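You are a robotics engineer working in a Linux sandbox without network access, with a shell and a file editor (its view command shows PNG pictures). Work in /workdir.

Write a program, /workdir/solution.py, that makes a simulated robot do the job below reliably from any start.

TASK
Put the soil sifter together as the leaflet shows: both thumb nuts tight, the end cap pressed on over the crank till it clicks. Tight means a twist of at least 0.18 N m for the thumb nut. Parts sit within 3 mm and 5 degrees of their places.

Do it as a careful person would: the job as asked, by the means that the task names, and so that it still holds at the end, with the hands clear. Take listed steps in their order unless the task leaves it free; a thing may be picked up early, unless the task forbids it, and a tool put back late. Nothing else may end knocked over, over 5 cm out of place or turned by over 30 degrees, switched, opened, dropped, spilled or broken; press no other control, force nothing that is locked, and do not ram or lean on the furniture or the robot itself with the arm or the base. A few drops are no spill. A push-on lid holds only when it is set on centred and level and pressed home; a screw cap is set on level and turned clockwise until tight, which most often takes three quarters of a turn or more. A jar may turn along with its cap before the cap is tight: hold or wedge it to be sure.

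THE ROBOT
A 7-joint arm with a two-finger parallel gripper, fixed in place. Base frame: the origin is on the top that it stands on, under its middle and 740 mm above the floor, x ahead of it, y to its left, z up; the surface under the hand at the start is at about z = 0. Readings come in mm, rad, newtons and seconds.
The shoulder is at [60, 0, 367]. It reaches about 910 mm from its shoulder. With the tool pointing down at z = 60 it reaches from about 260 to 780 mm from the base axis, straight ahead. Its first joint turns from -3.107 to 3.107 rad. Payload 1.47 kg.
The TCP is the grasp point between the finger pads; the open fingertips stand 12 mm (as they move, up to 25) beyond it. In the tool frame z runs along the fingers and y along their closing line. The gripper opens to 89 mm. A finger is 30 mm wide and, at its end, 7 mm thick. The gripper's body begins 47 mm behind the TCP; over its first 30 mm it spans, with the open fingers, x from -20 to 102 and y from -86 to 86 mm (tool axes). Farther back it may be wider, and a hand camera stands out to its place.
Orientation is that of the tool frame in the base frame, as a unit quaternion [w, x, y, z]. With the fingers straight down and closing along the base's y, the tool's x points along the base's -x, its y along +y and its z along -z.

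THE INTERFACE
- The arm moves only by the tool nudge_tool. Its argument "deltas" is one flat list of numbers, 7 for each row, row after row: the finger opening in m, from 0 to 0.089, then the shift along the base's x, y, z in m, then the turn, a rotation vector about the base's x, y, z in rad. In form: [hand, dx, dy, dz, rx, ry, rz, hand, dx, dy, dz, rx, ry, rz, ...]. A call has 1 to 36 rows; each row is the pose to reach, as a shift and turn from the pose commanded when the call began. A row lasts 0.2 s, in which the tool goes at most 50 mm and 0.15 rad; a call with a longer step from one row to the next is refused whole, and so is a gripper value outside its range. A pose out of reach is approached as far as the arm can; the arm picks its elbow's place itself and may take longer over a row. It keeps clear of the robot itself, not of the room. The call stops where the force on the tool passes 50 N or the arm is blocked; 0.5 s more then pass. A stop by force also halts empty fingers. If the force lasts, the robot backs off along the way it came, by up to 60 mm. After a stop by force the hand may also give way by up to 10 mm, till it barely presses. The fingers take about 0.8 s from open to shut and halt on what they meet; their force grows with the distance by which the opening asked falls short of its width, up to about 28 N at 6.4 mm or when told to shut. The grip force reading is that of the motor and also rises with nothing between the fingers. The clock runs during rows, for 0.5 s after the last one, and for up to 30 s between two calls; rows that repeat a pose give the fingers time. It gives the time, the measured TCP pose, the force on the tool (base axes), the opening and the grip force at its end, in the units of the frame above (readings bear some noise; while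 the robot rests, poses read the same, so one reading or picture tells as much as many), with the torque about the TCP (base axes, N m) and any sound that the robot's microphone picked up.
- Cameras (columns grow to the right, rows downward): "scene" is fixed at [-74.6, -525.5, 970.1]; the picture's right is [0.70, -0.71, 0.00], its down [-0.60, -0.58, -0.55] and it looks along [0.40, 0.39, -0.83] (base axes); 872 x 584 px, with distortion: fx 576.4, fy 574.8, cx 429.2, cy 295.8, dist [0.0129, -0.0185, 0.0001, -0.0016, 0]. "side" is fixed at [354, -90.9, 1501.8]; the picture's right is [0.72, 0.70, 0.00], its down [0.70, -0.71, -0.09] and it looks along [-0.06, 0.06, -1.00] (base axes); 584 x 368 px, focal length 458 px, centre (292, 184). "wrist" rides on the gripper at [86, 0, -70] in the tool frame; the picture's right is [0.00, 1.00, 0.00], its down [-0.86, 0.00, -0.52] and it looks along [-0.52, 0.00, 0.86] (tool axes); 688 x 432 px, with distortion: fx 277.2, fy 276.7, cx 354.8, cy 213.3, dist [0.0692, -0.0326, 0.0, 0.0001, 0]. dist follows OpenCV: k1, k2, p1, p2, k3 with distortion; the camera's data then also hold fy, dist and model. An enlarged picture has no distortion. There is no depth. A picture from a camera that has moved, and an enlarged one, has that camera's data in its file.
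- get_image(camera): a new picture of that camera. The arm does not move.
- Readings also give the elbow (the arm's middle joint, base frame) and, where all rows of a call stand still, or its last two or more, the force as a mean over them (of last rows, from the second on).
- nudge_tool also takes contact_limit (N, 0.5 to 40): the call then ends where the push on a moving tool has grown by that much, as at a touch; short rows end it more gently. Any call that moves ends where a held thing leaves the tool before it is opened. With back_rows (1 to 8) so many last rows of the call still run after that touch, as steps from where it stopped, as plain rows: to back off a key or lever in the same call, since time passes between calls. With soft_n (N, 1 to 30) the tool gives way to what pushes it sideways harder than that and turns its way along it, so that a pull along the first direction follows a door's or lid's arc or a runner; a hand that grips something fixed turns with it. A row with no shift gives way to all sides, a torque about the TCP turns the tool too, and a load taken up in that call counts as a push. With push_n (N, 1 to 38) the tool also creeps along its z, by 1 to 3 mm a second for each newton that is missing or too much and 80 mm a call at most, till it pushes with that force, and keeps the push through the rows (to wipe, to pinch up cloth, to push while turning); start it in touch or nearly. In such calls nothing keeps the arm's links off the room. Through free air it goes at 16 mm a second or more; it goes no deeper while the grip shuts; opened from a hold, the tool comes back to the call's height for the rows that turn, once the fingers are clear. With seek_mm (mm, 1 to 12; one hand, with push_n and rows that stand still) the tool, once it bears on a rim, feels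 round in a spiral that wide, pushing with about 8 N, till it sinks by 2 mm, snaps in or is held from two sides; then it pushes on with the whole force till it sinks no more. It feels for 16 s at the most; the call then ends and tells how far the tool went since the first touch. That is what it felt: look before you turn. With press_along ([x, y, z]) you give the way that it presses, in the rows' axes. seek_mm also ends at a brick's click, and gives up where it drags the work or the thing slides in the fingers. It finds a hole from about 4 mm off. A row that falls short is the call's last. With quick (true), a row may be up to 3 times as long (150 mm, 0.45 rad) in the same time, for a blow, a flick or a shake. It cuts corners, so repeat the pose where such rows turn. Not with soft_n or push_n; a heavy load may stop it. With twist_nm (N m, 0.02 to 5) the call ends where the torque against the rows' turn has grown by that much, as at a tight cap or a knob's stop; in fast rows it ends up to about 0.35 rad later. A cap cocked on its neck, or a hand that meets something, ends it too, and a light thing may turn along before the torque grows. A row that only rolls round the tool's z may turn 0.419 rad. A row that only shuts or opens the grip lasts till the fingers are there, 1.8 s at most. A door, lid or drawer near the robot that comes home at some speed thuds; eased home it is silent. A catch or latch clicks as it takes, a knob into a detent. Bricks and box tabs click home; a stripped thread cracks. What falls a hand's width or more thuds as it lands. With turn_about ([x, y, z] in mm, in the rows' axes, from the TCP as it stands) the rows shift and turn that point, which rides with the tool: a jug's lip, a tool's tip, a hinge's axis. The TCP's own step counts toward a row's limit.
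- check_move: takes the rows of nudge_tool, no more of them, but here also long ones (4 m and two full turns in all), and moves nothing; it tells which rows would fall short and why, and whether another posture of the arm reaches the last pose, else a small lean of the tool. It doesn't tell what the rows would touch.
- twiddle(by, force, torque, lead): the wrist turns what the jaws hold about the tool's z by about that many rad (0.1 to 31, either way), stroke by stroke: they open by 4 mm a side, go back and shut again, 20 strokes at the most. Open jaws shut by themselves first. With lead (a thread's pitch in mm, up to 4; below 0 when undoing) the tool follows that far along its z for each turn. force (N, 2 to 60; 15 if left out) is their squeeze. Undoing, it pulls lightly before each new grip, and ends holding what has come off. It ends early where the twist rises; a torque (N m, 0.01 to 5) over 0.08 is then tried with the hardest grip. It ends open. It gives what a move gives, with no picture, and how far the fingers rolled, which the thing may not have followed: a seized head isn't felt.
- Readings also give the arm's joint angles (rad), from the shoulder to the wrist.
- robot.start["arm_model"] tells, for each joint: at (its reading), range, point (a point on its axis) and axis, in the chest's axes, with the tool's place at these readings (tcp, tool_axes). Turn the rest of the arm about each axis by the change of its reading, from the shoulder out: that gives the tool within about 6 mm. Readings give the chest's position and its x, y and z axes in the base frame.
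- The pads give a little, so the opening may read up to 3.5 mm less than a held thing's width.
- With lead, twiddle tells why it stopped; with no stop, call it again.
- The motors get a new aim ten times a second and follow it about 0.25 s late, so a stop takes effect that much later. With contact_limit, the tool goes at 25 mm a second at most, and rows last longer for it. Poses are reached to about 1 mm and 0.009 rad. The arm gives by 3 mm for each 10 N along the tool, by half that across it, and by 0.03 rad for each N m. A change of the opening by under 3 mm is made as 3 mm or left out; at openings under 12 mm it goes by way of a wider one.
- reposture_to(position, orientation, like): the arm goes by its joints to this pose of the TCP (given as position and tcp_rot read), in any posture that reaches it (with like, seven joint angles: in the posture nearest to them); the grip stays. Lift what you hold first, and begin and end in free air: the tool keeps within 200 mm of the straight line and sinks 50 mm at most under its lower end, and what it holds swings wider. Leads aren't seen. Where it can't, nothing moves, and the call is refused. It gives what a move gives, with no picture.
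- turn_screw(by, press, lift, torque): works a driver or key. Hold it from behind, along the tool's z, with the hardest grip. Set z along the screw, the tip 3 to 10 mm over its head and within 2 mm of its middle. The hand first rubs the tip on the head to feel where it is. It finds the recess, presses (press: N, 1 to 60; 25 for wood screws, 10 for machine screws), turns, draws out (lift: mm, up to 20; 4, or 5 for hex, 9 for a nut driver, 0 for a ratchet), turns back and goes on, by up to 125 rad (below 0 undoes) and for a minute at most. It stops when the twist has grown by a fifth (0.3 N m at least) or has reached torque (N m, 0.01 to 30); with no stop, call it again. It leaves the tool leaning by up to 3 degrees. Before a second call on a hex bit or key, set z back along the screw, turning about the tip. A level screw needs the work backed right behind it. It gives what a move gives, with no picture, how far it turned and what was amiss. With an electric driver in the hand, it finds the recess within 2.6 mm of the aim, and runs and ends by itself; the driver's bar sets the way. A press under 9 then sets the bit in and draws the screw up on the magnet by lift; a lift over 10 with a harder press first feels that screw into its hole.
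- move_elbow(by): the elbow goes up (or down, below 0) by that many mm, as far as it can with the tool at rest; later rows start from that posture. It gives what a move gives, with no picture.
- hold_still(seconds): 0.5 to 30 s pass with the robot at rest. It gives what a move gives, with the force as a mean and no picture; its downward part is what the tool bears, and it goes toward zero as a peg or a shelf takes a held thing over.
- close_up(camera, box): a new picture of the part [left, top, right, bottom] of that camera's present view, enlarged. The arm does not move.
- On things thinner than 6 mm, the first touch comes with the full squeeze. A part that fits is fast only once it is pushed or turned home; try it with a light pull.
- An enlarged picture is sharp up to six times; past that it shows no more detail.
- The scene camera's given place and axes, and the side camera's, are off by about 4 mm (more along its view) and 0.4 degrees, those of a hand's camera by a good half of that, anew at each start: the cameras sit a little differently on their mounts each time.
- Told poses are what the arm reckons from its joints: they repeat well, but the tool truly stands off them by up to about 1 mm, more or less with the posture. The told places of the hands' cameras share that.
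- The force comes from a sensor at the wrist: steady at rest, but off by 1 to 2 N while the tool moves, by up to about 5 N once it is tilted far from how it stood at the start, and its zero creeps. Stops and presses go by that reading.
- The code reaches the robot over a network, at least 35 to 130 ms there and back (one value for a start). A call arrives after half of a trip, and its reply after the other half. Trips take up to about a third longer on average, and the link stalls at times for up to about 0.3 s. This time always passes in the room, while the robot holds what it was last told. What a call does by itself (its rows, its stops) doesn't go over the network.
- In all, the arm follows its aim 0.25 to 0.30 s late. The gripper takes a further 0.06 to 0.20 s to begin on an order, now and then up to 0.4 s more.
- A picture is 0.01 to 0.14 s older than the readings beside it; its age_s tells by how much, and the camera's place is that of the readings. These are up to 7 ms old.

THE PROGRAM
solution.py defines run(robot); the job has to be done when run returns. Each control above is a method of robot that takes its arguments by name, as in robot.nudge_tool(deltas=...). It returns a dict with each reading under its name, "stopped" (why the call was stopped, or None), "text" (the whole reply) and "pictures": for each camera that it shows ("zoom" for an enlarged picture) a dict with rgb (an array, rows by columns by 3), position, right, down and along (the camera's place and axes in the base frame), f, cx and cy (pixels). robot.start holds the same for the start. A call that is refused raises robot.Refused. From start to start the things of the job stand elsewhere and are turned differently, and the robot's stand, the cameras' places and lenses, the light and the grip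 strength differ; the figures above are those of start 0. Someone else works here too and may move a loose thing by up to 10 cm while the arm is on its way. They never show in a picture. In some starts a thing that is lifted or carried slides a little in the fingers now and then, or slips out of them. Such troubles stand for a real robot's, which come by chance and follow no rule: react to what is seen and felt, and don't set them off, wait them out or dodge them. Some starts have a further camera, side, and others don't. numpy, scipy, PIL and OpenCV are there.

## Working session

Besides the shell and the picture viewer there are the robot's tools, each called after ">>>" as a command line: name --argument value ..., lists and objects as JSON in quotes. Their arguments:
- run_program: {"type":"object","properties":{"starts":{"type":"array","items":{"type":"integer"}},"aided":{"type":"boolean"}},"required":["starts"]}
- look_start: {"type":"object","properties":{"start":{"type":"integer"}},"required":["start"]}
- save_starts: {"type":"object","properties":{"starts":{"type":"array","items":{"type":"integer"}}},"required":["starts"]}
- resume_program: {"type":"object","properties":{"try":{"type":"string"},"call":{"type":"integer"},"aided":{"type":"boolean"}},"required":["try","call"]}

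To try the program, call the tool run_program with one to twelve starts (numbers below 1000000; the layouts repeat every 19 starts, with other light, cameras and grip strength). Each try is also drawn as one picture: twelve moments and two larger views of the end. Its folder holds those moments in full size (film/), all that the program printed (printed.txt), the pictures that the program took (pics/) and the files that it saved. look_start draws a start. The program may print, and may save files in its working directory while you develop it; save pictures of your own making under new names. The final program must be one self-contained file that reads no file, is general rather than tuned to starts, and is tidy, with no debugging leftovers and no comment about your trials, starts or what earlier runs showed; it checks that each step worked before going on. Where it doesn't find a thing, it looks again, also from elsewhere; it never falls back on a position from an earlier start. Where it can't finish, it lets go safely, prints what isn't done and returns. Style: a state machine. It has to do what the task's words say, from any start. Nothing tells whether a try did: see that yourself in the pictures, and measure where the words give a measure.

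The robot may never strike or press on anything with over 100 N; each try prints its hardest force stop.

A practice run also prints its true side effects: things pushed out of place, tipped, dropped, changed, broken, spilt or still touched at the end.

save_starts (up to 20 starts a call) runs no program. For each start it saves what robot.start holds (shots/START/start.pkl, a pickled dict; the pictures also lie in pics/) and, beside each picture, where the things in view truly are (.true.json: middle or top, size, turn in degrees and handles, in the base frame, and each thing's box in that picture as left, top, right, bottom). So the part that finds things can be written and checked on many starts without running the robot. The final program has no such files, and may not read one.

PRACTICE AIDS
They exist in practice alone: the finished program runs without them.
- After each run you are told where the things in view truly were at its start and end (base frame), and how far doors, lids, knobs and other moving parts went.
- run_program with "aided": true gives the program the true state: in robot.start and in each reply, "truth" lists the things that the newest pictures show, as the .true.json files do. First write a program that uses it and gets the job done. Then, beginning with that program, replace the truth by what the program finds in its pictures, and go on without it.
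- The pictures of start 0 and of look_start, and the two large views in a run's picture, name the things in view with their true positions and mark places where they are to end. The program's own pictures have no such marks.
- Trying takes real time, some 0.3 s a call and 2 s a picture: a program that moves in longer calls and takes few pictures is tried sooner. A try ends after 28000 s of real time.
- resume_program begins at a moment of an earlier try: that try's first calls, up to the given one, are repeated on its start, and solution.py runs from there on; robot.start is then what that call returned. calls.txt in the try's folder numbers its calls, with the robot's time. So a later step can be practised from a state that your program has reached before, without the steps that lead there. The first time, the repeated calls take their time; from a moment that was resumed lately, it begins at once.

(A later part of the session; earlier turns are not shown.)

```bash
cd /workdir && cat src/a_geom.py src/b_shape.py src/c_vision.py | head -480
```

```text
"""Assembles the soil sifter: drum, mesh, paddle, bridge, two thumb nuts, crank and end cap.

Parts are found by their colour, and their poses are fitted to the edges in the hand camera's
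pictures. A part that lies tipped or far away is first stood up on a free spot. Lengths are in mm,
angles in rad, and poses are 4 x 4 matrices in the base frame.
"""
import functools
import itertools
import math

import cv2
import numpy as np
from scipy.spatial import ConvexHull
from scipy.spatial.transform import Rotation

PI = math.pi
X, Y, Z = np.eye(3)


class Setback(Exception):
    """A step did not work out; the state machine looks again and repeats it."""


# ---------------------------------------------------------------- geometry

def pose(rot=None, at=(0, 0, 0)):
    matrix = np.eye(4)
    if rot is not None:
        matrix[:3, :3] = rot
    matrix[:3, 3] = at
    return matrix


def shift(x=0.0, y=0.0, z=0.0):
    return pose(at=(x, y, z))


def inverse(matrix):
    rot = matrix[:3, :3].T
    return pose(rot, -rot @ matrix[:3, 3])


def apply(matrix, points):
    return np.asarray(points, float) @ matrix[:3, :3].T + matrix[:3, 3]


def turn(vector):
    return cv2.Rodrigues(np.asarray(vector, float))[0]


def turn_vector(rot):
    return Rotation.from_matrix(rot).as_rotvec()


def about_z(angle):
    rot = np.zeros(np.shape(angle) + (3, 3))
    rot[..., 0, 0] = rot[..., 1, 1] = np.cos(angle)
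    rot[..., 1, 0], rot[..., 0, 1], rot[..., 2, 2] = np.sin(angle), -np.sin(angle), 1
    return rot


def about_y(angle):
    rot = np.zeros(np.shape(angle) + (3, 3))
    rot[..., 0, 0] = rot[..., 2, 2] = np.cos(angle)
    rot[..., 0, 2], rot[..., 2, 0], rot[..., 1, 1] = np.sin(angle), -np.sin(angle), 1
    return rot


def spin(angle):
    return pose(about_z(angle))


def wrap(angle, period=2 * PI):
    return (angle + period / 2) % period - period / 2


def norm(vector):
    return float(np.linalg.norm(vector))


def unit(vector):
    return np.asarray(vector, float) / max(norm(vector), 1e-9)


def heading(vector):
    return math.atan2(vector[1], vector[0])


def direction(angle):
    return np.array([math.cos(angle), math.sin(angle), 0.0])


def angle_between(a, b):
    return math.acos(np.clip(unit(a) @ unit(b), -1, 1))


def tilt(matrix):
    return angle_between(matrix[:3, 2], Z)


def swing(a, b):
    """The shortest turn that takes direction a to direction b."""
    axis = np.cross(a, b)
    return turn(unit(axis if norm(axis) > 1e-9 else np.cross(a, [0.6, 0.8, 0])) * angle_between(a, b))


def levelled(matrix):
    return pose(swing(matrix[:3, 2], Z) @ matrix[:3, :3], matrix[:3, 3])


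def blend(a, b, share):
    rot = turn(share * turn_vector(b[:3, :3] @ a[:3, :3].T)) @ a[:3, :3]
    return pose(rot, a[:3, 3] + share * (b[:3, 3] - a[:3, 3]))


def gap(a, b):
    """Distance and angle between two poses."""
    return norm(a[:3, 3] - b[:3, 3]), norm(turn_vector(a[:3, :3] @ b[:3, :3].T))


def reading_pose(reading):
    w, x, y, z = reading["tcp_rot"]
    return pose(Rotation.from_quat([x, y, z, w]).as_matrix(), reading["position"])


class Box:
    """A solid for collision checks."""

    def __init__(self, size, place):
        self.half, self.place = np.asarray(size, float) / 2, place
        self.reach = norm(self.half)

    def moved(self, matrix):
        return Box(2 * self.half, matrix @ self.place)

    def distance(self, points):
        over = np.abs((points - self.place[:3, 3]) @ self.place[:3, :3]) - self.half
        return np.linalg.norm(np.maximum(over, 0), axis=-1) + np.minimum(over.max(-1), 0)


class Tube:
    """A hollow or, with no inner radius, a full cylinder for collision checks."""

    def __init__(self, inner, outer, height, place):
        self.inner, self.outer, self.height, self.place = inner, outer, height, place
        self.reach = math.hypot(outer, height / 2)

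    def moved(self, matrix):
        return Tube(self.inner, self.outer, self.height, matrix @ self.place)

    def distance(self, points):
        local = (points - self.place[:3, 3]) @ self.place[:3, :3]
        radius = np.hypot(local[..., 0], local[..., 1])
        side = np.maximum(radius - self.outer, self.inner - radius) if self.inner else radius - self.outer
        end = np.abs(local[..., 2]) - self.height / 2
        return np.hypot(np.maximum(side, 0), np.maximum(end, 0)) + np.minimum(np.maximum(side, end), 0)


def box(xs, ys, zs):
    return Box([np.ptp(xs), np.ptp(ys), np.ptp(zs)], shift(np.mean(xs), np.mean(ys), np.mean(zs)))


def tube(inner, outer, zs, x=0.0, y=0.0):
    return Tube(inner, outer, np.ptp(zs), shift(x, y, np.mean(zs)))


def clearance(balls, solids, limit=80.0):
    """The least gap, up to limit, between balls (x, y, z, radius) and solids, along the last row axis."""
    least = np.full(balls.shape[:-2], limit)
    flat = balls.reshape(-1, 4)
    middle = (flat[:, :3].min(0) + flat[:, :3].max(0)) / 2
    reach = (np.linalg.norm(flat[:, :3] - middle, axis=1) + flat[:, 3]).max() + limit
    for solid in solids:
        if norm(solid.place[:3, 3] - middle) < reach + solid.reach:
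            least = np.minimum(least, (solid.distance(balls[..., :3]) - balls[..., 3]).min(-1))
    return least


def carry(matrix, balls):
    """Balls of a frame at one pose of it, or at many."""
    at = balls[:, :3] @ np.swapaxes(matrix[..., :3, :3], -1, -2) + matrix[..., None, :3, 3]
    return np.concatenate([at, np.broadcast_to(balls[:, 3:], at.shape[:-1] + (1,))], -1)


# ---------------------------------------------------------------- shapes

class Shape:
    """A surface of flat four-cornered faces, with the edges that a camera may see of it."""

    def __init__(self, faces=(), edges=(), sides=(), creased=()):
        self.faces = np.reshape(faces, (-1, 4, 3)).astype(float)
        self.edges = np.reshape(edges, (-1, 2, 3)).astype(float)
        self.sides = np.reshape(sides, (-1, 2, 3)).astype(float)
        self.creased = np.array(creased, bool).ravel()

    def __add__(self, other):
        return Shape(*(np.concatenate([getattr(self, k), getattr(other, k)]) for k in ("faces", "edges", "sides", "creased")))

    def moved(self, matrix):
        return Shape(apply(matrix, self.faces), apply(matrix, self.edges), self.sides @ matrix[:3, :3].T, self.creased)

    def bare(self):
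        """The same surface as a mere screen, without edges."""
        return Shape(self.faces)


def normals(faces):
    out = np.cross(faces[..., 2, :] - faces[..., 0, :], faces[..., 3, :] - faces[..., 1, :])
    return out / np.maximum(np.linalg.norm(out, axis=-1, keepdims=True), 1e-12)


def loft(rings):
    """The surface through rings of points; each runs anticlockwise, and they rise on the outer side."""
    rings = np.asarray(rings, float)
    onward = np.roll(rings, -1, 1)
    faces = np.stack([rings[:-1], onward[:-1], onward[1:], rings[1:]], 2)
    out = normals(faces)
    edges = np.concatenate([np.stack([rings[1:-1], onward[1:-1]], 2), np.stack([rings[:-1], rings[1:]], 2)])
    sides = np.concatenate([np.stack([out[:-1], out[1:]], 2), np.stack([np.roll(out, 1, 1), out], 2)])
    return Shape(faces, edges, sides, (sides[..., 0, :] * sides[..., 1, :]).sum(-1) < 0.85)


def circle(radius, count=32):
    angles = np.arange(count) * 2 * PI / count
    return radius * np.c_[np.cos(angles), np.sin(angles)]


def at_height(outline, z):
    return np.c_[outline, np.full(len(outline), z)]


def lathe(profile, count=32, x=0.0):
    """A turned surface; the profile of (radius, height) runs outward below and inward on top."""
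    return loft([at_height(circle(r, count) + (x, 0), z) for r, z in profile])


def prism(outline, low, high):
    outline = np.asarray(outline, float)
    middle = np.tile(outline.mean(0), (len(outline), 1))
    return loft([at_height(middle, low), at_height(outline, low), at_height(outline, high), at_height(middle, high)])


def oblong(xs, ys):
    return np.array([(xs[0], ys[0]), (xs[1], ys[0]), (xs[1], ys[1]), (xs[0], ys[1])], float)


def block(xs, ys, zs):
    return prism(oblong(xs, ys), *zs)


def mouth(outline, z, facing):
    """The rim of a hole in a face that looks up (1) or down (-1)."""
    points = at_height(outline, z)
    return Shape((), np.stack([points, np.roll(points, -1, 0)], 1), np.tile(facing * Z, (len(points), 2, 1)), [True] * len(points))


def slab(a, b, thickness, low, high):
    """An upright plate between two points of the plane."""
    a, b = np.asarray(a, float), np.asarray(b, float)
    across = unit([a[1] - b[1], b[0] - a[0]]) * thickness / 2
    return prism([a - across, b - across, b + across, a + across], low, high)


def repeated(shape, count):
    return sum((shape.moved(spin(2 * PI * i / count)) for i in range(1, count)), shape)


def finger_shape(opening):
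    """A screen, a little too large, for what the fingers hide from the hand camera."""
    tip, inner = fingertip(opening), opening / 2
    finger = (block((-16, 16), (inner - 0.2, inner + 8.5), (tip - 42, tip + 0.6))
              + block((-10, 10), (inner + 7, inner + 15), (tip - 44, tip - 7))
              + block((-16, 16), (inner - 6, inner + 22), (tip - 70, tip - 37)))
    return repeated(finger, 2).bare()


def finger_edges():
    """Straight stretches of the outline of the wide open fingers, as the hand camera sees them."""
    left = np.array([[(-15, 45.13, -18), (-15, 45.13, 6)], [(-11, 44.5, 10.7), (11, 44.5, 10.7)], [(15, 52.7, -8), (15, 52.7, 6)]])
    return Shape((), np.concatenate([left, left * (1, -1, 1)]), np.tile(-Z, (6, 2, 1)), [True] * 6)


# ---------------------------------------------------------------- seeing

NARROWING = np.array([0.6, 0.45, 0.35, 0.25, 0.18, 0.13])


def camera_pose(picture):
    axes = np.stack([picture["right"], picture["down"], picture["along"]], 1)
    return pose(Rotation.from_matrix(axes).as_matrix(), picture["position"])


class View:
    """A picture of the hand camera, without distortion; mount is how the camera truly sits on the tool."""

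    def __init__(self, picture, tool, mount, opening):
        self.tool, self.camera = tool, tool @ mount
        self.focal, self.centre = picture["f"], np.array([picture["cx"], picture["cy"]]) - 0.5
        self.rgb = picture["rgb"]
        self.size = np.array(self.rgb.shape[1::-1])
        self.fingers = finger_shape(opening).moved(tool)
        self.tone = np.log(cv2.GaussianBlur(self.rgb.astype(np.float32), (0, 0), 0.8) + 25)

    def local(self, points):
        return (points - self.camera[:3, 3]) @ self.camera[:3, :3]

    def pixels(self, local):
        return self.focal * local[..., :2] / np.maximum(local[..., 2:], 1.0) + self.centre

    def project(self, points):
        return self.pixels(self.local(points))

    def ray(self, pixel):
        flat = (np.asarray(pixel, float) - self.centre) / self.focal
        return np.concatenate([flat, np.ones(flat.shape[:-1] + (1,))], -1) @ self.camera[:3, :3].T

    def on_level(self, pixel, z):
        ray = self.ray(pixel)
        return self.camera[:3, 3] + ray * (z - self.camera[2, 3]) / np.minimum(ray[..., 2:], -1e-6)

    def shows(self, pixels, border=0):
        return ((pixels > border) & (pixels < self.size - 1 - border)).all(-1)

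    def grain(self, point):
        """Millimetres to a pixel at a point."""
        return max(self.local(point)[2], 1.0) / self.focal

    def facing(self, faces):
        local = self.local(faces)
        return local[((normals(local) * local[:, 0]).sum(1) < 0) & (local[..., 2].min(1) > 5)]

    def silhouette(self, shape):
        mask = np.zeros(self.rgb.shape[:2], np.uint8)
        for corners in np.clip(self.pixels(self.facing(shape.faces)) * 8, -1e6, 1e6).astype(np.int32):
            cv2.fillConvexPoly(mask, corners, 1, cv2.LINE_8, 3)
        return mask > 0

    def hidden(self, points, faces):
        """Which points lie behind any of the faces."""
        local, faces = self.local(points), self.facing(faces)
        spots, corners = self.pixels(local).astype(np.float32), self.pixels(faces).astype(np.float32)
        low, high = corners.min(1), corners.max(1)
        u, v = spots[:, :1], spots[:, 1:]
        point, face = np.nonzero((u >= low[:, 0]) & (u <= high[:, 0]) & (v >= low[:, 1]) & (v <= high[:, 1]))
        rim, to_spot = (np.roll(corners, -1, 1) - corners)[face], spots[point, None] - corners[face]
        inside = (rim[..., 0] * to_spot[..., 1] - rim[..., 1] * to_spot[..., 0] <= 1e-3).all(1)
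        point, face = point[inside], face[inside]
        out = normals(faces)[face]
        share = (out * faces[face, 0]).sum(1) / np.minimum((out * local[point]).sum(1), -1e-9)
        behind = np.zeros(len(points), bool)
        behind[point[(1 - share) * local[point, 2] > 0.6]] = True
        return behind

    def outline(self, shape, others, most):
        """Points on the visible edges of a shape: their places, edges, shares along them and picture normals."""
        front = ((self.camera[:3, 3] - shape.edges.mean(1))[:, None] * shape.sides).sum(-1) > 0
        ends = self.local(shape.edges)
        live = np.nonzero(((front[:, 0] != front[:, 1]) | (shape.creased & front.any(1))) & (ends[..., 2].min(1) > 5))[0]
        ends = self.pixels(ends[live])
        run = ends[:, 1] - ends[:, 0]
        length = np.linalg.norm(run, axis=1) + 1e-9
        weight = np.minimum(length, 900) * (self.shows(ends, -100).any(1) | (length > 200))
        total = np.cumsum(np.r_[0, weight])
        marks = np.arange(0.5, total[-1], max(3.0, total[-1] / most))
        slot = np.searchsorted(total, marks) - 1
        edge, share = live[slot], (marks - total[slot]) / weight[slot]
        points = shape.edges[edge, 0] + share[:, None] * (shape.edges[edge, 1] - shape.edges[edge, 0])
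        across = np.c_[-run[slot, 1], run[slot, 0]] / length[slot, None]
        keep = np.nonzero(self.shows(self.project(points), 5))[0]
        if len(shape.faces):
            keep = keep[~self.hidden(points[keep], np.concatenate([shape.faces, others.faces, self.fingers.faces]))]
        return points[keep], edge[keep], share[keep], across[keep]

    def steps(self, pixels, across, reach, count=4):
        """The strongest steps of tone along each normal: their offsets in pixels and their weights."""
        offsets = np.arange(-reach - 2, reach + 3, dtype=np.float32)
        line = pixels[:, None] + offsets[:, None] * across[:, None]
        along = np.c_[across[:, 1], -across[:, 0]][:, None]
        lanes = [cv2.remap(self.tone, (line + k * along).astype(np.float32), None, cv2.INTER_LINEAR,
                           borderMode=cv2.BORDER_REPLICATE) for k in (-2, 0, 2)]
        tone = sum(lanes) / 3
        slope = np.linalg.norm(tone[:, 2:] - tone[:, :-2], axis=-1) / 2
        sideways = np.linalg.norm(lanes[2] - lanes[0], axis=-1)[:, 2:-2] / 4
        left, middle, right = slope[:, :-2], slope[:, 1:-1], slope[:, 2:]
        strength = np.where((middle > left) & (middle >= right), np.maximum(middle - 1.5 * sideways - 0.004, 0), 0)
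        fine = offsets[2:-2] + 0.5 * (left - right) / np.minimum(left - 2 * middle + right, -1e-9)
        best = np.argsort(-strength * (1 - 0.5 * (offsets[2:-2] / reach) ** 2), axis=1)[:, :count]
        strength = np.take_along_axis(strength, best, 1)
        return np.clip(np.take_along_axis(fine, best, 1), -reach - 1, reach + 1), strength / (strength + 0.025)


class Match:
    """The edge points of a posed shape in one view, with the picture's steps near them."""

    def __init__(self, view, shape, place, others, reach, most):
        points, self.edge, self.share, self.across = view.outline(shape.moved(place), others, most)
        self.view, self.points = view, apply(inverse(place), points)
        self.grain = view.grain(points.mean(0)) if len(points) else 1.0
        if len(points):
            pixels = view.project(points)
            offsets, self.weights = view.steps(pixels, self.across, int(np.clip(reach / self.grain, 3, 60)))
            self.marks = offsets + (pixels * self.across).sum(1)[:, None]

    def misses(self, place):
        return self.marks - (self.view.project(apply(place, self.points)) * self.across).sum(1)[:, None]

    def pull(self, place, spread):
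        """For each point: the miss in mm, its weight, and its slope against a shift of the point."""
        misses = self.misses(place)
        belief = self.weights * np.exp(-0.5 * (misses / max(spread / self.grain, 0.8)) ** 2)
        total = belief.sum(1)
        local = self.view.local(apply(place, self.points))
        slope = np.c_[self.across, -(self.across * local[:, :2]).sum(1) / local[:, 2]] * self.view.focal / local[:, 2:]
        weight = total / (total + 0.25) * min(1.0, 150 / len(total)) / (0.5 + spread) ** 2
        return self.grain * (belief * misses).sum(1) / (total + 1e-9), weight, self.grain * slope

    def support(self, place):
        return (np.minimum(1, 2 * self.weights) * np.exp(-0.5 * (self.misses(place) / max(0.3 / self.grain, 1.1)) ** 2)).max(1)


def fit(shape, place, views, reaches=(6, 3, 1.5), slack=(20, 20, 20, 1, 1, 1), others=None, most=500, pivot=None, axes=None):
    """Moves a shape until its edges lie on those of the pictures; gives its pose and the share of edges that agree.

    slack tells how far it may shift (mm) and turn (rad) about the pivot, in the base's axes or the given ones.
    Each view has a little play of its own.
    """
    others, begin = others or Shape(), place
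    pivot = shape.faces.mean((0, 1)) if pivot is None else pivot
    stiffness = np.diag(1 / np.square(np.r_[slack, np.full(3 * len(views), 0.25 if len(views) > 1 else 0.01)]))
    if axes is not None:
        both = np.kron(np.eye(2), axes)
        stiffness[:6, :6] = both @ stiffness[:6, :6] @ both.T
    plays = np.zeros((len(views), 3))
    for reach in reaches:
        matches = [(i, Match(view, shape, shift(*plays[i]) @ place, others, reach, most)) for i, view in enumerate(views)]
        matches = [(i, match) for i, match in matches if len(match.points) > 5]
        if not matches:
            return place, 0.0
        for spread in reach * NARROWING:
            middle = apply(place, pivot)
            drift = np.r_[middle - apply(begin, pivot), turn_vector(place[:3, :3] @ begin[:3, :3].T), plays.ravel()]
            matrix, vector = stiffness.copy(), -stiffness @ drift
            for i, match in matches:
                miss, weight, slope = match.pull(shift(*plays[i]) @ place, spread)
                slope = slope @ match.view.camera[:3, :3].T
                rows = np.zeros((len(miss), len(drift)))
                rows[:, :6] = np.c_[slope, np.cross(apply(place, match.points) - middle, slope)]
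                rows[:, 6 + 3 * i:9 + 3 * i] = slope
                matrix += rows.T @ (rows * weight[:, None])
                vector += rows.T @ (weight * miss)
            step = np.linalg.solve(matrix, vector)
            place = shift(*(middle + step[:3])) @ pose(turn(step[3:6])) @ shift(*-middle) @ place
            plays = plays + step[6:].reshape(-1, 3)
    return place, float(np.concatenate([match.support(shift(*plays[i]) @ place) for i, match in matches]).mean())


def calibrate(shape, place, views, mount):
    """Finds how the hand camera truly sits, from views of the open fingers and of a shape that stands on the table."""
    stiffness = np.diag(1 / np.square([30, 30, 1, 0.002, 0.002, 1, 3, 3, 3, 0.006, 0.006, 0.006]))
    place, total = pose(about_z(heading(place[:3, 0])), place[:3, 3] * (1, 1, 0)), np.zeros(12)
    for reach in (7, 5, 3, 2, 1.2):
        matches = [(Match(view, shape, place, Shape(), reach, 700), None) for view in views]
        matches += [(Match(view, finger_edges(), view.tool, Shape(), reach, 100), view.tool) for view in views]
        for spread in reach * NARROWING:
            matrix, vector = stiffness.copy(), -stiffness @ total
            for match, tool in (entry for entry in matches if len(entry[0].points) > 5):
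                at = place if tool is None else tool
                miss, weight, slope = match.pull(at, spread)
                points, outer = apply(at, match.points), slope @ match.view.camera[:3, :3].T * (tool is None)
                rows = np.c_[outer, np.cross(points - place[:3, 3], outer), -slope, -np.cross(match.view.local(points), slope)]
                matrix += rows.T @ (rows * weight[:, None])
                vector += rows.T @ (weight * miss)
            step = np.linalg.solve(matrix, vector)
            total += step
            place = pose(turn(step[3:6]) @ place[:3, :3], place[:3, 3] + step[:3])
            mount = mount @ pose(turn(step[9:]), step[6:9])
            for view in views:
                view.camera = view.tool @ mount
    return pose(about_z(heading(place[:3, 0])), place[:3, 3] * (1, 1, 0)), mount
```

```bash
cd /workdir; for s in 58 61 63 64 65 67 69 70 75; do echo == $s; grep -E "TRUTH|STRAIGHTEN" runs/021_start$s/log.txt | sed -E "s/\('stand'[^)]*\), //; s/\('bridge'[^)]*\),? ?//" | cut -c1-260; done
```

```text
== 58
[ 973.3 #576]   TRUTH [('drum', [327.0, -129.0, 84.0], 0), ('paddle', [327.0, -128.0, 121.0], 0), ('crank', [318.0, -156.0, 160.0], 4), ('cap', [315.0, -538.0, 17.0], 0)] drum [0.4 0.7]
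[1023.0 #613]   TRUTH [('drum', [328.0, -127.0, 84.0], 0), ('paddle', [327.0, -128.0, 122.0], 4), ('crank', [319.0, -158.0, 158.0], 7), ('cap', [326.0, -131.0, 165.0], 4)] drum [0.4 0.7]
[1048.1 #634]   TRUTH [('drum', [328.0, -127.0, 84.0], 0), ('paddle', [327.0, -128.0, 122.0], 3), ('crank', [319.0, -158.0, 159.0], 6), ('cap', [326.0, -130.0, 164.0], 3)] drum [0.4 0.7]
[1048.1 #634] STRAIGHTEN end cap q [-0.3 -0.5 -0.2  2.7 -0.1  0.9 -0.1] real 1961
[1061.0 #642]   TRUTH [('drum', [328.0, -127.0, 84.0], 0), ('paddle', [327.0, -128.0, 122.0], 3), ('crank', [319.0, -158.0, 159.0], 6), ('cap', [326.0, -130.0, 164.0], 3)] drum [ 0.4 -0.1]
[1066.4 #649]   TRUTH [('drum', [328.0, -127.0, 84.0], 0), ('paddle', [327.0, -128.0, 122.0], 3), ('crank', [320.0, -158.0, 159.0], 5), ('cap', [327.0, -130.0, 164.0], 3)] drum [ 0.4 -0.1]
[1066.4 #649] STRAIGHTEN end cap q [-0.3 -0.5 -0.1  2.7 -0.1  0.9 -0.3] real 1980
[1079.3 #657]   TRUTH [('drum', [328.0, -127.0, 84.0], 0), ('paddle', [327.0, -128.0, 122.0], 3), ('crank', [320.0, -158.0, 159.0], 5), ('cap', [327.0, -130.0, 164.0], 3)] drum [ 0.6 -0.8]
[1084.6 #664]   TRUTH [('drum', [328.0, -127.0, 84.0], 0), ('paddle', [327.0, -128.0, 122.0], 2), ('crank', [321.0, -158.0, 159.0], 5), ('cap', [327.0, -130.0, 164.0], 3)] drum [ 0.6 -0.8]
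[1084.6 #664] STRAIGHTEN end cap q [-0.3 -0.5 -0.1  2.7 -0.1  0.9 -0.5] real 2003
[1097.7 #672]   TRUTH [('drum', [328.0, -127.0, 84.0], 0), ('paddle', [327.0, -128.0, 122.0], 2), ('crank', [321.0, -158.0, 159.0], 5), ('cap', [327.0, -130.0, 164.0], 3)] drum [-0.  -1.2]
[1103.3 #679]   TRUTH [('drum', [328.0, -127.0, 84.0], 0), ('paddle', [327.0, -128.0, 122.0], 3), ('crank', [320.0, -158.0, 159.0], 5), ('cap', [326.0, -130.0, 164.0], 3)] drum [-0.  -1.2]
[1103.3 #679] STRAIGHTEN end cap q [-0.4 -0.5  0.   2.7  0.   0.9 -0.1] real 2024
[1104.6 #681]   TRUTH [('drum', [328.0, -127.0, 84.0], 0), ('paddle', [327.0, -128.0, 122.0], 3), ('crank', [320.0, -158.0, 159.0], 5), ('cap', [326.0, -130.0, 164.0], 3)] drum [ 0.2 -0.9]
== 61
[1041.6 #639]   TRUTH [('drum', [326.0, -116.0, 84.0], 0), ('paddle', [326.0, -117.0, 121.0], 1), ('crank', [298.0, -108.0, 159.0], 4), ('cap', [280.0, -500.0, 17.0], 0)] drum [-3.2  1.1]
[1092.8 #682]   TRUTH [('drum', [326.0, -116.0, 84.0], 0), ('paddle', [326.0, -116.0, 121.0], 1), ('crank', [298.0, -108.0, 159.0], 4), ('cap', [326.0, -116.0, 165.0], 1)] drum [-3.2  1.1]
[1115.6 #702]   TRUTH [('drum', [326.0, -116.0, 84.0], 0), ('paddle', [326.0, -116.0, 121.0], 1), ('crank', [298.0, -108.0, 160.0], 4), ('cap', [326.0, -116.0, 163.0], 1)] drum [-3.2  1.1]
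[1115.6 #702] STRAIGHTEN end cap q [-0.3 -0.6 -0.1  2.8 -0.1  0.9  1.5] real 1900
[1116.9 #704]   TRUTH [('drum', [326.0, -116.0, 84.0], 0), ('paddle', [326.0, -116.0, 121.0], 1), ('crank', [298.0, -108.0, 160.0], 4), ('cap', [326.0, -116.0, 163.0], 1)] drum [-0.2  1.2]
== 63
[ 876.2 #531]   TRUTH [('drum', [261.0, -172.0, 84.0], 0), ('paddle', [261.0, -172.0, 121.0], 1), ('crank', [234.0, -161.0, 159.0], 4), ('cap', [337.0, -577.0, 17.0], 0)] drum [-0.1  1.2]
[ 929.0 #571]   TRUTH [('drum', [261.0, -172.0, 84.0], 0), ('paddle', [261.0, -172.0, 121.0], 1), ('crank', [234.0, -161.0, 159.0], 4), ('cap', [261.0, -172.0, 165.0], 1)] drum [-0.1  1.2]
[ 952.8 #591]   TRUTH [('drum', [261.0, -172.0, 84.0], 0), ('paddle', [261.0, -172.0, 121.0], 1), ('crank', [234.0, -161.0, 160.0], 3), ('cap', [261.0, -172.0, 163.0], 1)] drum [-0.1  1.2]
[ 952.8 #591] STRAIGHTEN end cap q [-0.3 -0.7 -0.4  2.8 -0.3  1.  -1.6] real 1766
[ 954.1 #593]   TRUTH [('drum', [261.0, -172.0, 84.0], 0), ('paddle', [261.0, -172.0, 121.0], 1), ('crank', [234.0, -161.0, 160.0], 3), ('cap', [261.0, -172.0, 163.0], 1)] drum [0.5 0.6]
== 64
[ 847.1 #541]   TRUTH [('drum', [333.0, -115.0, 84.0], 0), ('paddle', [333.0, -115.0, 121.0], 0), ('crank', [304.0, -112.0, 159.0], 4), ('cap', [285.0, -542.0, 17.0], 0)] drum [0.2 0.5]
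[ 897.7 #584]   TRUTH [('drum', [333.0, -115.0, 84.0], 0), ('paddle', [333.0, -115.0, 121.0], 0), ('crank', [304.0, -112.0, 159.0], 4), ('cap', [333.0, -115.0, 164.0], 0)] drum [0.2 0.5]
[ 920.9 #605]   TRUTH [('drum', [333.0, -115.0, 84.0], 0), ('paddle', [333.0, -115.0, 121.0], 0), ('crank', [304.0, -112.0, 160.0], 3), ('cap', [333.0, -115.0, 163.0], 0)] drum [0.2 0.5]
[ 920.9 #605] STRAIGHTEN end cap q [-0.2 -0.5 -0.2  2.7 -0.1  0.9 -1.8] real 1618
[ 922.0 #607]   TRUTH [('drum', [333.0, -115.0, 84.0], 0), ('paddle', [333.0, -115.0, 121.0], 0), ('crank', [304.0, -112.0, 160.0], 3), ('cap', [333.0, -115.0, 163.0], 0)] drum [0.9 0.7]
== 65
[ 959.7 #596]   TRUTH [('drum', [315.0, -303.0, 84.0], 0), ('paddle', [316.0, -304.0, 121.0], 2), ('crank', [346.0, -298.0, 159.0], 5), ('cap', [286.0, -568.0, 17.0], 0)] drum [-0.1  0.1]
[1009.6 #633]   TRUTH [('drum', [315.0, -303.0, 84.0], 0), ('paddle', [316.0, -304.0, 121.0], 2), ('crank', [346.0, -298.0, 159.0], 6), ('cap', [318.0, -303.0, 165.0], 2)] drum [-0.1  0.1]
[1038.3 #658]   TRUTH [('drum', [315.0, -303.0, 84.0], 0), ('paddle', [316.0, -303.0, 121.0], 1), ('crank', [345.0, -298.0, 160.0], 4), ('cap', [317.0, -303.0, 163.0], 1)] drum [-0.1  0.1]
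[1038.3 #658] STRAIGHTEN end cap q [-1.1 -0.2  0.2  2.4  0.   0.9  2.1] real 1867
[1055.8 #666]   TRUTH [('drum', [315.0, -303.0, 84.0], 0), ('paddle', [316.0, -303.0, 121.0], 1), ('crank', [345.0, -298.0, 160.0], 4), ('cap', [317.0, -303.0, 163.0], 1)] drum [ 0.  -0.1]
[1060.8 #673]   TRUTH [('drum', [316.0, -303.0, 84.0], 0), ('paddle', [316.0, -303.0, 121.0], 1), ('crank', [346.0, -298.0, 159.0], 4), ('cap', [317.0, -303.0, 164.0], 2)] drum [ 0.  -0.1]
[1060.8 #673] STRAIGHTEN end cap q [ 0.3 -0.4 -1.2  2.4 -0.4  0.9 -2.3] real 1891
[1061.9 #675]   TRUTH [('drum', [316.0, -303.0, 84.0], 0), ('paddle', [316.0, -303.0, 121.0], 1), ('crank', [346.0, -298.0, 159.0], 4), ('cap', [317.0, -303.0, 164.0], 2)] drum [0.1 0.1]
== 67
[1228.0 #759]   TRUTH [('drum', [307.0, -210.0, 84.0], 0), ('paddle', [306.0, -209.0, 122.0], 3), ('crank', [275.0, -207.0, 159.0], 7), ('cap', [440.0, -680.0, 17.0], 0)] drum [-3.   1.2]
[1334.7 #836]   TRUTH [('drum', [307.0, -210.0, 84.0], 0), ('paddle', [306.0, -209.0, 121.0], 2), ('crank', [275.0, -208.0, 159.0], 6), ('cap', [304.0, -209.0, 165.0], 2)] drum [-3.   1.2]
[1364.0 #861]   TRUTH [('drum', [307.0, -210.0, 84.0], 0), ('paddle', [306.0, -209.0, 121.0], 2), ('crank', [275.0, -207.0, 159.0], 5), ('cap', [304.0, -208.0, 164.0], 3)] drum [-3.   1.2]
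[1364.0 #861] STRAIGHTEN end cap q [-0.6 -0.4 -0.1  2.7 -0.   0.9 -2.2] real 2139
[1376.2 #869]   TRUTH [('drum', [307.0, -210.0, 84.0], 0), ('paddle', [306.0, -209.0, 121.0], 2), ('crank', [275.0, -207.0, 159.0], 5), ('cap', [304.0, -208.0, 164.0], 3)] drum [-0.2 -0.4]
[1381.6 #876]   TRUTH [('drum', [307.0, -210.0, 84.0], 0), ('paddle', [306.0, -209.0, 121.0], 3), ('crank', [275.0, -207.0, 159.0], 5), ('cap', [304.0, -209.0, 164.0], 3)] drum [-0.2 -0.4]
[1381.6 #876] STRAIGHTEN end cap q [-0.6 -0.4 -0.1  2.7 -0.   0.9 -2.1] real 2158
[1394.2 #884]   TRUTH [('drum', [307.0, -210.0, 84.0], 0), ('paddle', [306.0, -209.0, 121.0], 3), ('crank', [275.0, -207.0, 159.0], 5), ('cap', [304.0, -209.0, 164.0], 3)] drum [ 0.4 -1. ]
[1399.3 #891]   TRUTH [('drum', [307.0, -210.0, 84.0], 0), ('paddle', [306.0, -209.0, 122.0], 3), ('crank', [275.0, -208.0, 159.0], 6), ('cap', [304.0, -209.0, 164.0], 3)] drum [ 0.4 -1. ]
[1399.3 #891] STRAIGHTEN end cap q [-0.2 -0.5 -0.5  2.6 -0.3  0.9 -2.3] real 2178
[1411.7 #899]   TRUTH [('drum', [307.0, -210.0, 84.0], 0), ('paddle', [306.0, -209.0, 122.0], 3), ('crank', [275.0, -208.0, 159.0], 6), ('cap', [304.0, -209.0, 164.0], 3)] drum [ 0.5 -0.8]
[1416.8 #906]   TRUTH [('drum', [307.0, -210.0, 84.0], 0), ('paddle', [306.0, -209.0, 122.0], 3), ('crank', [275.0, -209.0, 159.0], 5), ('cap', [304.0, -209.0, 164.0], 3)] drum [ 0.5 -0.8]
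[1416.8 #906] STRAIGHTEN end cap q [-0.2 -0.5 -0.5  2.6 -0.3  0.9 -2.3] real 2199
[1418.1 #908]   TRUTH [('drum', [307.0, -210.0, 84.0], 0), ('paddle', [306.0, -209.0, 122.0], 3), ('crank', [275.0, -209.0, 159.0], 5), ('cap', [304.0, -209.0, 164.0], 3)] drum [ 0.1 -0.9]
== 69
[ 757.5 #481]   TRUTH [('drum', [332.0, -74.0, 84.0], 0), ('paddle', [333.0, -74.0, 121.0], 2), ('crank', [348.0, -48.0, 159.0], 5), ('cap', [492.0, -499.0, 8.0], 180)] drum [-0.1  0.5]
[ 902.6 #587]   TRUTH [('drum', [332.0, -74.0, 84.0], 0), ('paddle', [333.0, -74.0, 121.0], 2), ('crank', [348.0, -48.0, 159.0], 5), ('cap', [334.0, -73.0, 165.0], 2)] drum [-0.1  0.5]
[ 923.4 #606]   TRUTH [('drum', [332.0, -74.0, 84.0], 0), ('paddle', [333.0, -74.0, 121.0], 1), ('crank', [348.0, -48.0, 159.0], 4), ('cap', [333.0, -73.0, 164.0], 2)] drum [-0.1  0.5]
[ 923.4 #606] STRAIGHTEN end cap q [-0.2 -0.6 -0.1  2.8 -0.   1.   1.9] real 1666
[ 936.1 #614]   TRUTH [('drum', [332.0, -74.0, 84.0], 0), ('paddle', [333.0, -74.0, 121.0], 1), ('crank', [348.0, -48.0, 159.0], 4), ('cap', [333.0, -73.0, 164.0], 2)] drum [-0.4  0.5]
[ 941.0 #621]   TRUTH [('drum', [332.0, -74.0, 84.0], 0), ('paddle', [333.0, -74.0, 121.0], 2), ('crank', [348.0, -48.0, 159.0], 4), ('cap', [333.0, -73.0, 164.0], 2)] drum [-0.4  0.5]
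[ 941.0 #621] STRAIGHTEN end cap q [-0.3 -0.6 -0.   2.8 -0.   0.9  0.8] real 1689
[ 953.0 #629]   TRUTH [('drum', [332.0, -74.0, 84.0], 0), ('paddle', [333.0, -74.0, 121.0], 2), ('crank', [348.0, -48.0, 159.0], 4), ('cap', [333.0, -73.0, 164.0], 2)] drum [0.  0.5]
[ 957.9 #636]   TRUTH [('drum', [332.0, -74.0, 84.0], 0), ('paddle', [333.0, -74.0, 121.0], 2), ('crank', [348.0, -48.0, 159.0], 4), ('cap', [333.0, -73.0, 164.0], 2)] drum [0.  0.5]
[ 957.9 #636] STRAIGHTEN end cap q [-0.2 -0.6 -0.1  2.8 -0.   0.9  0.3] real 1710
[ 959.0 #638]   TRUTH [('drum', [332.0, -74.0, 84.0], 0), ('paddle', [333.0, -74.0, 121.0], 2), ('crank', [348.0, -48.0, 159.0], 4), ('cap', [333.0, -73.0, 164.0], 2)] drum [-0.3  0.6]
== 70
[ 828.4 #527]   TRUTH [('drum', [308.0, -166.0, 84.0], 0), ('paddle', [309.0, -166.0, 121.0], 0), ('crank', [280.0, -163.0, 160.0], 4), ('cap', [310.0, -454.0, 17.0], 0)] drum [0.2 0.2]
[ 870.0 #561]   TRUTH [('drum', [308.0, -166.0, 84.0], 0), ('paddle', [309.0, -166.0, 121.0], 0), ('crank', [280.0, -163.0, 160.0], 4), ('cap', [309.0, -166.0, 164.0], 0)] drum [0.2 0.2]
[ 889.2 #579]   TRUTH [('drum', [308.0, -166.0, 84.0], 0), ('paddle', [309.0, -166.0, 121.0], 0), ('crank', [280.0, -163.0, 160.0], 3), ('cap', [309.0, -166.0, 163.0], 0)] drum [0.2 0.2]
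[ 889.2 #579] STRAIGHTEN end cap q [-0.4 -0.5 -0.2  2.7 -0.1  0.9  1.2] real 1598
[ 890.3 #581]   TRUTH [('drum', [308.0, -166.0, 84.0], 0), ('paddle', [309.0, -166.0, 121.0], 0), ('crank', [280.0, -163.0, 160.0], 3), ('cap', [309.0, -166.0, 163.0], 0)] drum [-0.   0.5]
== 75
[ 888.2 #581]   TRUTH [('drum', [313.0, -56.0, 84.0], 0), ('paddle', [313.0, -56.0, 121.0], 2), ('crank', [305.0, -86.0, 159.0], 5), ('cap', [351.0, -367.0, 17.0], 0)] drum [0.3 0.4]
[ 930.2 #615]   TRUTH [('drum', [313.0, -56.0, 84.0], 0), ('paddle', [313.0, -56.0, 121.0], 1), ('crank', [306.0, -86.0, 159.0], 5), ('cap', [313.0, -58.0, 165.0], 1)] drum [0.3 0.4]
[ 951.9 #634]   TRUTH [('drum', [313.0, -56.0, 84.0], 0), ('paddle', [313.0, -56.0, 121.0], 1), ('crank', [306.0, -85.0, 159.0], 4), ('cap', [313.0, -57.0, 163.0], 1)] drum [0.3 0.4]
[ 951.9 #634] STRAIGHTEN end cap q [-0.1 -0.7 -0.1  2.8 -0.1  1.  -1.4] real 2085
[ 965.4 #642]   TRUTH [('drum', [313.0, -56.0, 84.0], 0), ('paddle', [313.0, -56.0, 121.0], 1), ('crank', [306.0, -85.0, 159.0], 4), ('cap', [313.0, -57.0, 163.0], 1)] drum [ 0.3 -0.1]
[ 970.5 #649]   TRUTH [('drum', [313.0, -56.0, 84.0], 0), ('paddle', [313.0, -56.0, 121.0], 1), ('crank', [307.0, -86.0, 159.0], 4), ('cap', [313.0, -57.0, 164.0], 1)] drum [ 0.3 -0.1]
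[ 970.5 #649] STRAIGHTEN end cap q [-0.1 -0.7 -0.1  2.8 -0.1  1.  -0.2] real 2107
[ 982.8 #657]   TRUTH [('drum', [313.0, -56.0, 84.0], 0), ('paddle', [313.0, -56.0, 121.0], 1), ('crank', [307.0, -86.0, 159.0], 4), ('cap', [313.0, -57.0, 164.0], 1)] drum [0.4 0.3]
[ 987.9 #664]   TRUTH [('drum', [313.0, -56.0, 84.0], 0), ('paddle', [313.0, -56.0, 121.0], 1), ('crank', [307.0, -86.0, 159.0], 4), ('cap', [313.0, -57.0, 164.0], 1)] drum [0.4 0.3]
[ 987.9 #664] STRAIGHTEN end cap q [-0.1 -0.7 -0.1  2.8 -0.1  1.  -0.4] real 2124
[ 989.0 #666]   TRUTH [('drum', [313.0, -56.0, 84.0], 0), ('paddle', [313.0, -56.0, 121.0], 1), ('crank', [307.0, -86.0, 159.0], 4), ('cap', [313.0, -57.0, 164.0], 1)] drum [-0.1  0.3]
```

```bash
cd /workdir && awk '/TIGHTEN/{f=1} f{print} /CHECK/{if(f&&++n>=1){f=0}}' runs/021_start58/log.txt | cut -c1-200 | head -90; grep -n "fit stand" runs/021_start58/log.txt | cut -c1-170 | sed -n 8,30p
```

```text
[ 411.8 #242] TIGHTEN thumb nut q [-1.8 -0.3  1.2  2.7 -2.7 -0.6  2.3] real 603
[ 531.3 #303]      nudge [ 0.    0.   -0.52] [ 0.    0.   -2.62] pos [242.8, -82.6, 155.7] F [-1.0, 1.1, 1.1] Tz -0.26 open 28.1 stopped in row 3: the torque grew by the 
[ 534.5 #306]   final twist, zero -0.01
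[ 535.6 #307]      nudge [0. 0. 0.] [ 0.    0.   -0.07] pos [243.5, -79.4, 155.6] F [4.9, 1.7, -0.1] Tz 0.27 open 28.8  
[ 536.7 #308]      nudge [0. 0. 0.] [ 0.    0.   -0.04] pos [243.5, -79.8, 155.6] F [4.7, 1.0, 0.1] Tz 0.13 open 28.8  
[ 537.8 #309]      nudge [0. 0. 0.] [ 0.    0.   -0.04] pos [243.7, -79.7, 155.6] F [4.8, -1.0, -0.3] Tz 0.21 open 28.8  
[ 538.9 #310]      nudge [0. 0. 0.] [ 0.    0.   -0.04] pos [243.5, -79.9, 155.4] F [5.9, -0.8, 0.0] Tz 0.15 open 28.8  
[ 539.9 #311]      nudge [0. 0. 0.] [ 0.    0.   -0.04] pos [243.5, -79.7, 155.4] F [5.9, -0.6, -0.3] Tz 0.13 open 28.4  
[ 541.0 #312]      nudge [0. 0. 0.] [ 0.    0.   -0.04] pos [243.7, -79.9, 155.5] F [5.7, -0.6, -0.5] Tz 0.09 open 28.4  
[ 542.1 #313]      nudge [0. 0. 0.] [ 0.    0.   -0.07] pos [243.9, -79.9, 155.5] F [5.2, -0.6, -0.4] Tz 0.21 open 28.1  
[ 543.2 #314]      nudge [0. 0. 0.] [ 0.    0.   -0.04] pos [244.0, -80.0, 155.6] F [4.2, -0.3, -0.3] Tz 0.26 open 28.1  
[ 544.3 #315]      nudge [0. 0. 0.] [ 0.    0.   -0.04] pos [244.0, -80.1, 155.6] F [4.6, -0.6, -0.4] Tz 0.21 open 28.1  
[ 545.3 #316]      nudge [0. 0. 0.] [ 0.    0.   -0.04] pos [244.0, -80.3, 155.6] F [6.4, 0.0, -0.4] Tz 0.34 open 28.1  
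[ 545.3 #316]   -> True
[ 545.3 #316] RELEASE thumb nut q [-2.  -0.4  1.3  2.7 -2.4 -0.6  0.9] real 990
[ 550.2 #319] CHECK thumb nut q [-1.7 -0.6  1.   2.7 -2.5 -1.   0.9] real 998
[ 596.3 #349] TIGHTEN thumb nut q [-1.9 -0.2  1.3  2.7 -2.7 -0.6  2.2] real 1037
[ 597.5 #350]      nudge [ 0.   0.  -0.4] [ 0.    0.   -1.05] pos [242.8, -83.0, 153.6] F [0.7, 0.4, -0.3] Tz -0.39 open 28.1 stopped in row 3: the torque grew by the 
[ 602.7 #354]      nudge [ 0.    0.   -0.52] [ 0.    0.   -2.62] pos [242.5, -82.8, 154.9] F [-0.4, -0.4, -0.5] Tz -0.07 open 28.4 stopped in row 3: the torque grew by the 
[ 606.4 #357]   final twist, zero -0.01
[ 608.3 #358]      nudge [0. 0. 0.] [ 0.    0.   -0.07] pos [242.4, -82.3, 153.5] F [1.1, 2.5, -2.0] Tz -0.25 open 28.4  
[ 609.3 #359]      nudge [0. 0. 0.] [ 0.    0.   -0.07] pos [242.4, -82.2, 153.5] F [1.3, 1.8, -2.2] Tz 0.36 open 28.1  
[ 610.5 #360]      nudge [0. 0. 0.] [ 0.    0.   -0.04] pos [242.3, -82.5, 153.5] F [1.4, 1.7, -3.5] Tz 0.49 open 28.1  
[ 611.5 #361]      nudge [0. 0. 0.] [ 0.    0.   -0.04] pos [242.4, -82.3, 153.5] F [1.3, 0.5, -2.1] Tz 0.34 open 28.1  
[ 611.5 #361]   -> True
[ 611.5 #361] RELEASE thumb nut q [-1.9 -0.3  1.3  2.7 -2.6 -0.6  0.7] real 1085
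[ 616.8 #364] CHECK thumb nut q [-1.7 -0.6  0.9  2.7 -2.6 -0.9  0.7] real 1092
[ 658.0 #391] TIGHTEN thumb nut q [-1.4  0.1  1.   2.5 -0.1  0.6  0.3] real 1133
[ 785.9 #452]      nudge [ 0.    0.   -0.52] [ 0.    0.   -2.62] pos [413.3, -163.3, 153.8] F [0.0, 0.0, 0.1] Tz -0.09 open 28.8 stopped in row 7: the torque grew by the 
[ 790.0 #455]   final twist, zero 0.0
[ 791.2 #456]      nudge [0. 0. 0.] [ 0.    0.   -0.07] pos [417.9, -156.2, 155.4] F [4.0, 4.5, 0.2] Tz 0.16 open 28.8  
[ 792.3 #457]      nudge [0. 0. 0.] [ 0.    0.   -0.04] pos [417.7, -156.0, 155.4] F [1.8, 4.2, 1.5] Tz 0.06 open 28.8  
[ 793.4 #458]      nudge [0. 0. 0.] [ 0.    0.   -0.07] pos [417.7, -156.1, 155.4] F [1.7, 4.4, 1.4] Tz 0.1 open 28.4  
[ 794.6 #459]      nudge [0. 0. 0.] [ 0.    0.   -0.07] pos [417.9, -156.3, 155.3] F [1.2, 2.9, 1.9] Tz 0.1 open 28.1  
[ 795.7 #460]      nudge [0. 0. 0.] [ 0.    0.   -0.07] pos [417.6, -156.8, 155.5] F [2.7, 1.6, -0.3] Tz 0.21 open 28.1  
[ 796.8 #461]      nudge [0. 0. 0.] [ 0.    0.   -0.04] pos [417.6, -156.8, 155.5] F [2.4, 2.1, 0.9] Tz 0.27 open 28.1  
[ 797.9 #462]      nudge [0. 0. 0.] [ 0.    0.   -0.04] pos [417.5, -156.7, 155.5] F [2.2, 1.7, 1.1] Tz 0.29 open 28.1  
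[ 799.0 #463]      nudge [0. 0. 0.] [ 0.    0.   -0.04] pos [417.4, -156.6, 155.6] F [2.9, 2.6, 0.0] Tz 0.34 open 28.1  
[ 799.0 #463]   -> True
[ 799.0 #463] RELEASE thumb nut q [-0.2  0.1 -0.2  2.5  0.   0.5  0.7] real 1639
[ 803.0 #466] CHECK thumb nut q [-0.2 -0.1 -0.2  2.5 -0.   0.8  0.7] real 1646
77:[ 302.7 #174]   fit stand v41 score 0.82 moved [-0.2  0.1 -0.6] at [ 325.7 -117.3   67.4] yaw 155.9 tilt 0.1 | err [-0.3  0.7 -0.6] true yaw -24.0 tilt 0
83:[ 320.2 #183]   fit stand v43 score 0.78 moved [ 0.2 -0.2 -0.4] at [ 325.8 -117.5   67.6] yaw 155.9 tilt 0.1 | err [-0.2  0.5 -0.4] true yaw -24.0 tilt 0
91:[ 342.5 #200]   fit stand v47 score 0.81 moved [-0.6  0.4 -0.5] at [ 325.3 -117.1   67.5] yaw 155.8 tilt 0.0 | err [-0.7  0.9 -0.5] true yaw -24.0 tilt 0
94:[ 346.0 #203]   fit stand v50 score 0.78 moved [ 0.9 -1.1 -0.6] at [ 326.1 -118.3   67.4] yaw 156.1 tilt 0.1 | err [ 0.1 -0.3 -0.6] true yaw -24.0 tilt 0
101:[ 365.0 #215]   fit stand v52 score 0.69 moved [-0.5 -0.1 -0.2] at [ 325.8 -118.3   67.8] yaw 156.5 tilt 0.1 | err [-0.2 -0.3 -0.2] true yaw -24.0 tilt 0
112:[ 403.0 #236]   fit stand v56 score 0.70 moved [0.1 0.2 0.3] at [ 325.9 -118.2   68.3] yaw 155.6 tilt 0.1 | err [-0.1 -0.2  0.3] true yaw -24.0 tilt 0
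114:[ 406.4 #239]   fit stand v58 score 0.61 moved [ 0.2 -0.6  0. ] at [ 326.  -118.8   68. ] yaw 155.1 tilt 0.0 | err [ 0.  -0.8  0. ] true yaw -24.0 tilt 0
133:[ 552.8 #322]   fit stand v59 score 0.86 moved [ 1.5 -1.4 -1.2] at [ 327.7 -120.3   66.8] yaw 156.3 tilt 0.1 | err [-1.3  0.7 -1.2] true yaw -24.0 tilt 0
155:[ 619.4 #367]   fit stand v66 score 0.82 moved [ 0.7 -0.2 -0.8] at [ 328.4 -120.6   67.2] yaw 156.4 tilt 0.2 | err [-0.6  0.4 -0.8] true yaw -24.0 tilt 0
164:[ 649.3 #385]   fit stand v70 score 0.58 moved [-1.1  0.3  0.2] at [ 327.2 -120.    68.2] yaw 156.5 tilt 0.0 | err [-1.8  1.   0.2] true yaw -24.0 tilt 0
166:[ 652.7 #388]   fit stand v72 score 0.64 moved [ 0.4  0.  -0.7] at [ 327.7 -120.1   67.3] yaw 156.4 tilt 0.0 | err [-1.3  0.9 -0.7] true yaw -24.0 tilt 0
183:[ 805.7 #469]   fit stand v73 score 0.60 moved [ 0.7 -4.3 -0.5] at [ 328.2 -124.3   67.5] yaw 159.8 tilt 0.1 | err [ 1.2  3.7 -0.5] true yaw -18.0 tilt 0
213:[ 950.1 #557]   fit stand v87 score 0.90 moved [-1.3 -3.3 -0.4] at [ 327.  -127.6   67.6] yaw 162.0 tilt 0.0 | err [ 0.   0.4 -0.4] true yaw -18.0 tilt 0
216:[ 953.5 #560]   fit stand v90 score 0.73 moved [-0.  -0.1 -0.1] at [ 327.  -127.6   67.9] yaw 162.1 tilt 0.0 | err [-0.   0.4 -0.1] true yaw -18.0 tilt 0
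223:[ 970.6 #572]   fit stand v92 score 0.86 moved [ 0.1  0.1 -0.1] at [ 327.  -127.8   67.9] yaw 162.0 tilt 0.2 | err [ 0.   0.2 -0.1] true yaw -18.0 tilt 0
232:[1001.0 #594]   fit stand v96 score 0.74 moved [ 0.3 -0.5 -0.4] at [ 327.3 -128.2   67.6] yaw 162.2 tilt 0.1 | err [ 0.3 -0.2 -0.4] true yaw -18.0 tilt 0
235:[1004.6 #597]   fit stand v99 score 0.55 moved [-3.7 -0.8  0.4] at [ 323.7 -128.9   68.4] yaw 162.7 tilt 0.0 | err [-3.3 -0.9  0.4] true yaw -18.0 tilt 0
242:[1020.2 #609]   fit stand v101 score 0.66 moved [3.9 2.3 0.2] at [ 327.7 -126.5   68.2] yaw 161.3 tilt 0.1 | err [0.7 1.5 0.2] true yaw -18.0 tilt 0
261:[1045.3 #630]   fit stand v103 score 0.73 moved [ 0.5 -0.5  0.1] at [ 328.1 -127.    68.1] yaw 161.3 tilt 0.1 | err [1.1 1.  0.1] true yaw -18.0 tilt 0
269:[1063.7 #645]   fit stand v106 score 0.70 moved [-0.1 -0.1 -0.8] at [ 328.  -127.1   67.2] yaw 161.6 tilt 0.1 | err [ 1.   0.9 -0.8] true yaw -18.0 tilt 0
277:[1081.9 #660]   fit stand v109 score 0.73 moved [-0.5 -0.3 -0.3] at [ 327.5 -127.5   67.7] yaw 162.0 tilt 0.1 | err [ 0.5  0.5 -0.3] true yaw -18.0 tilt 0
285:[1100.5 #675]   fit stand v112 score 0.76 moved [ 0.2 -0.2 -0.4] at [ 327.7 -127.6   67.6] yaw 161.9 tilt 0.1 | err [ 0.7  0.4 -0.4] true yaw -18.0 tilt 0
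```

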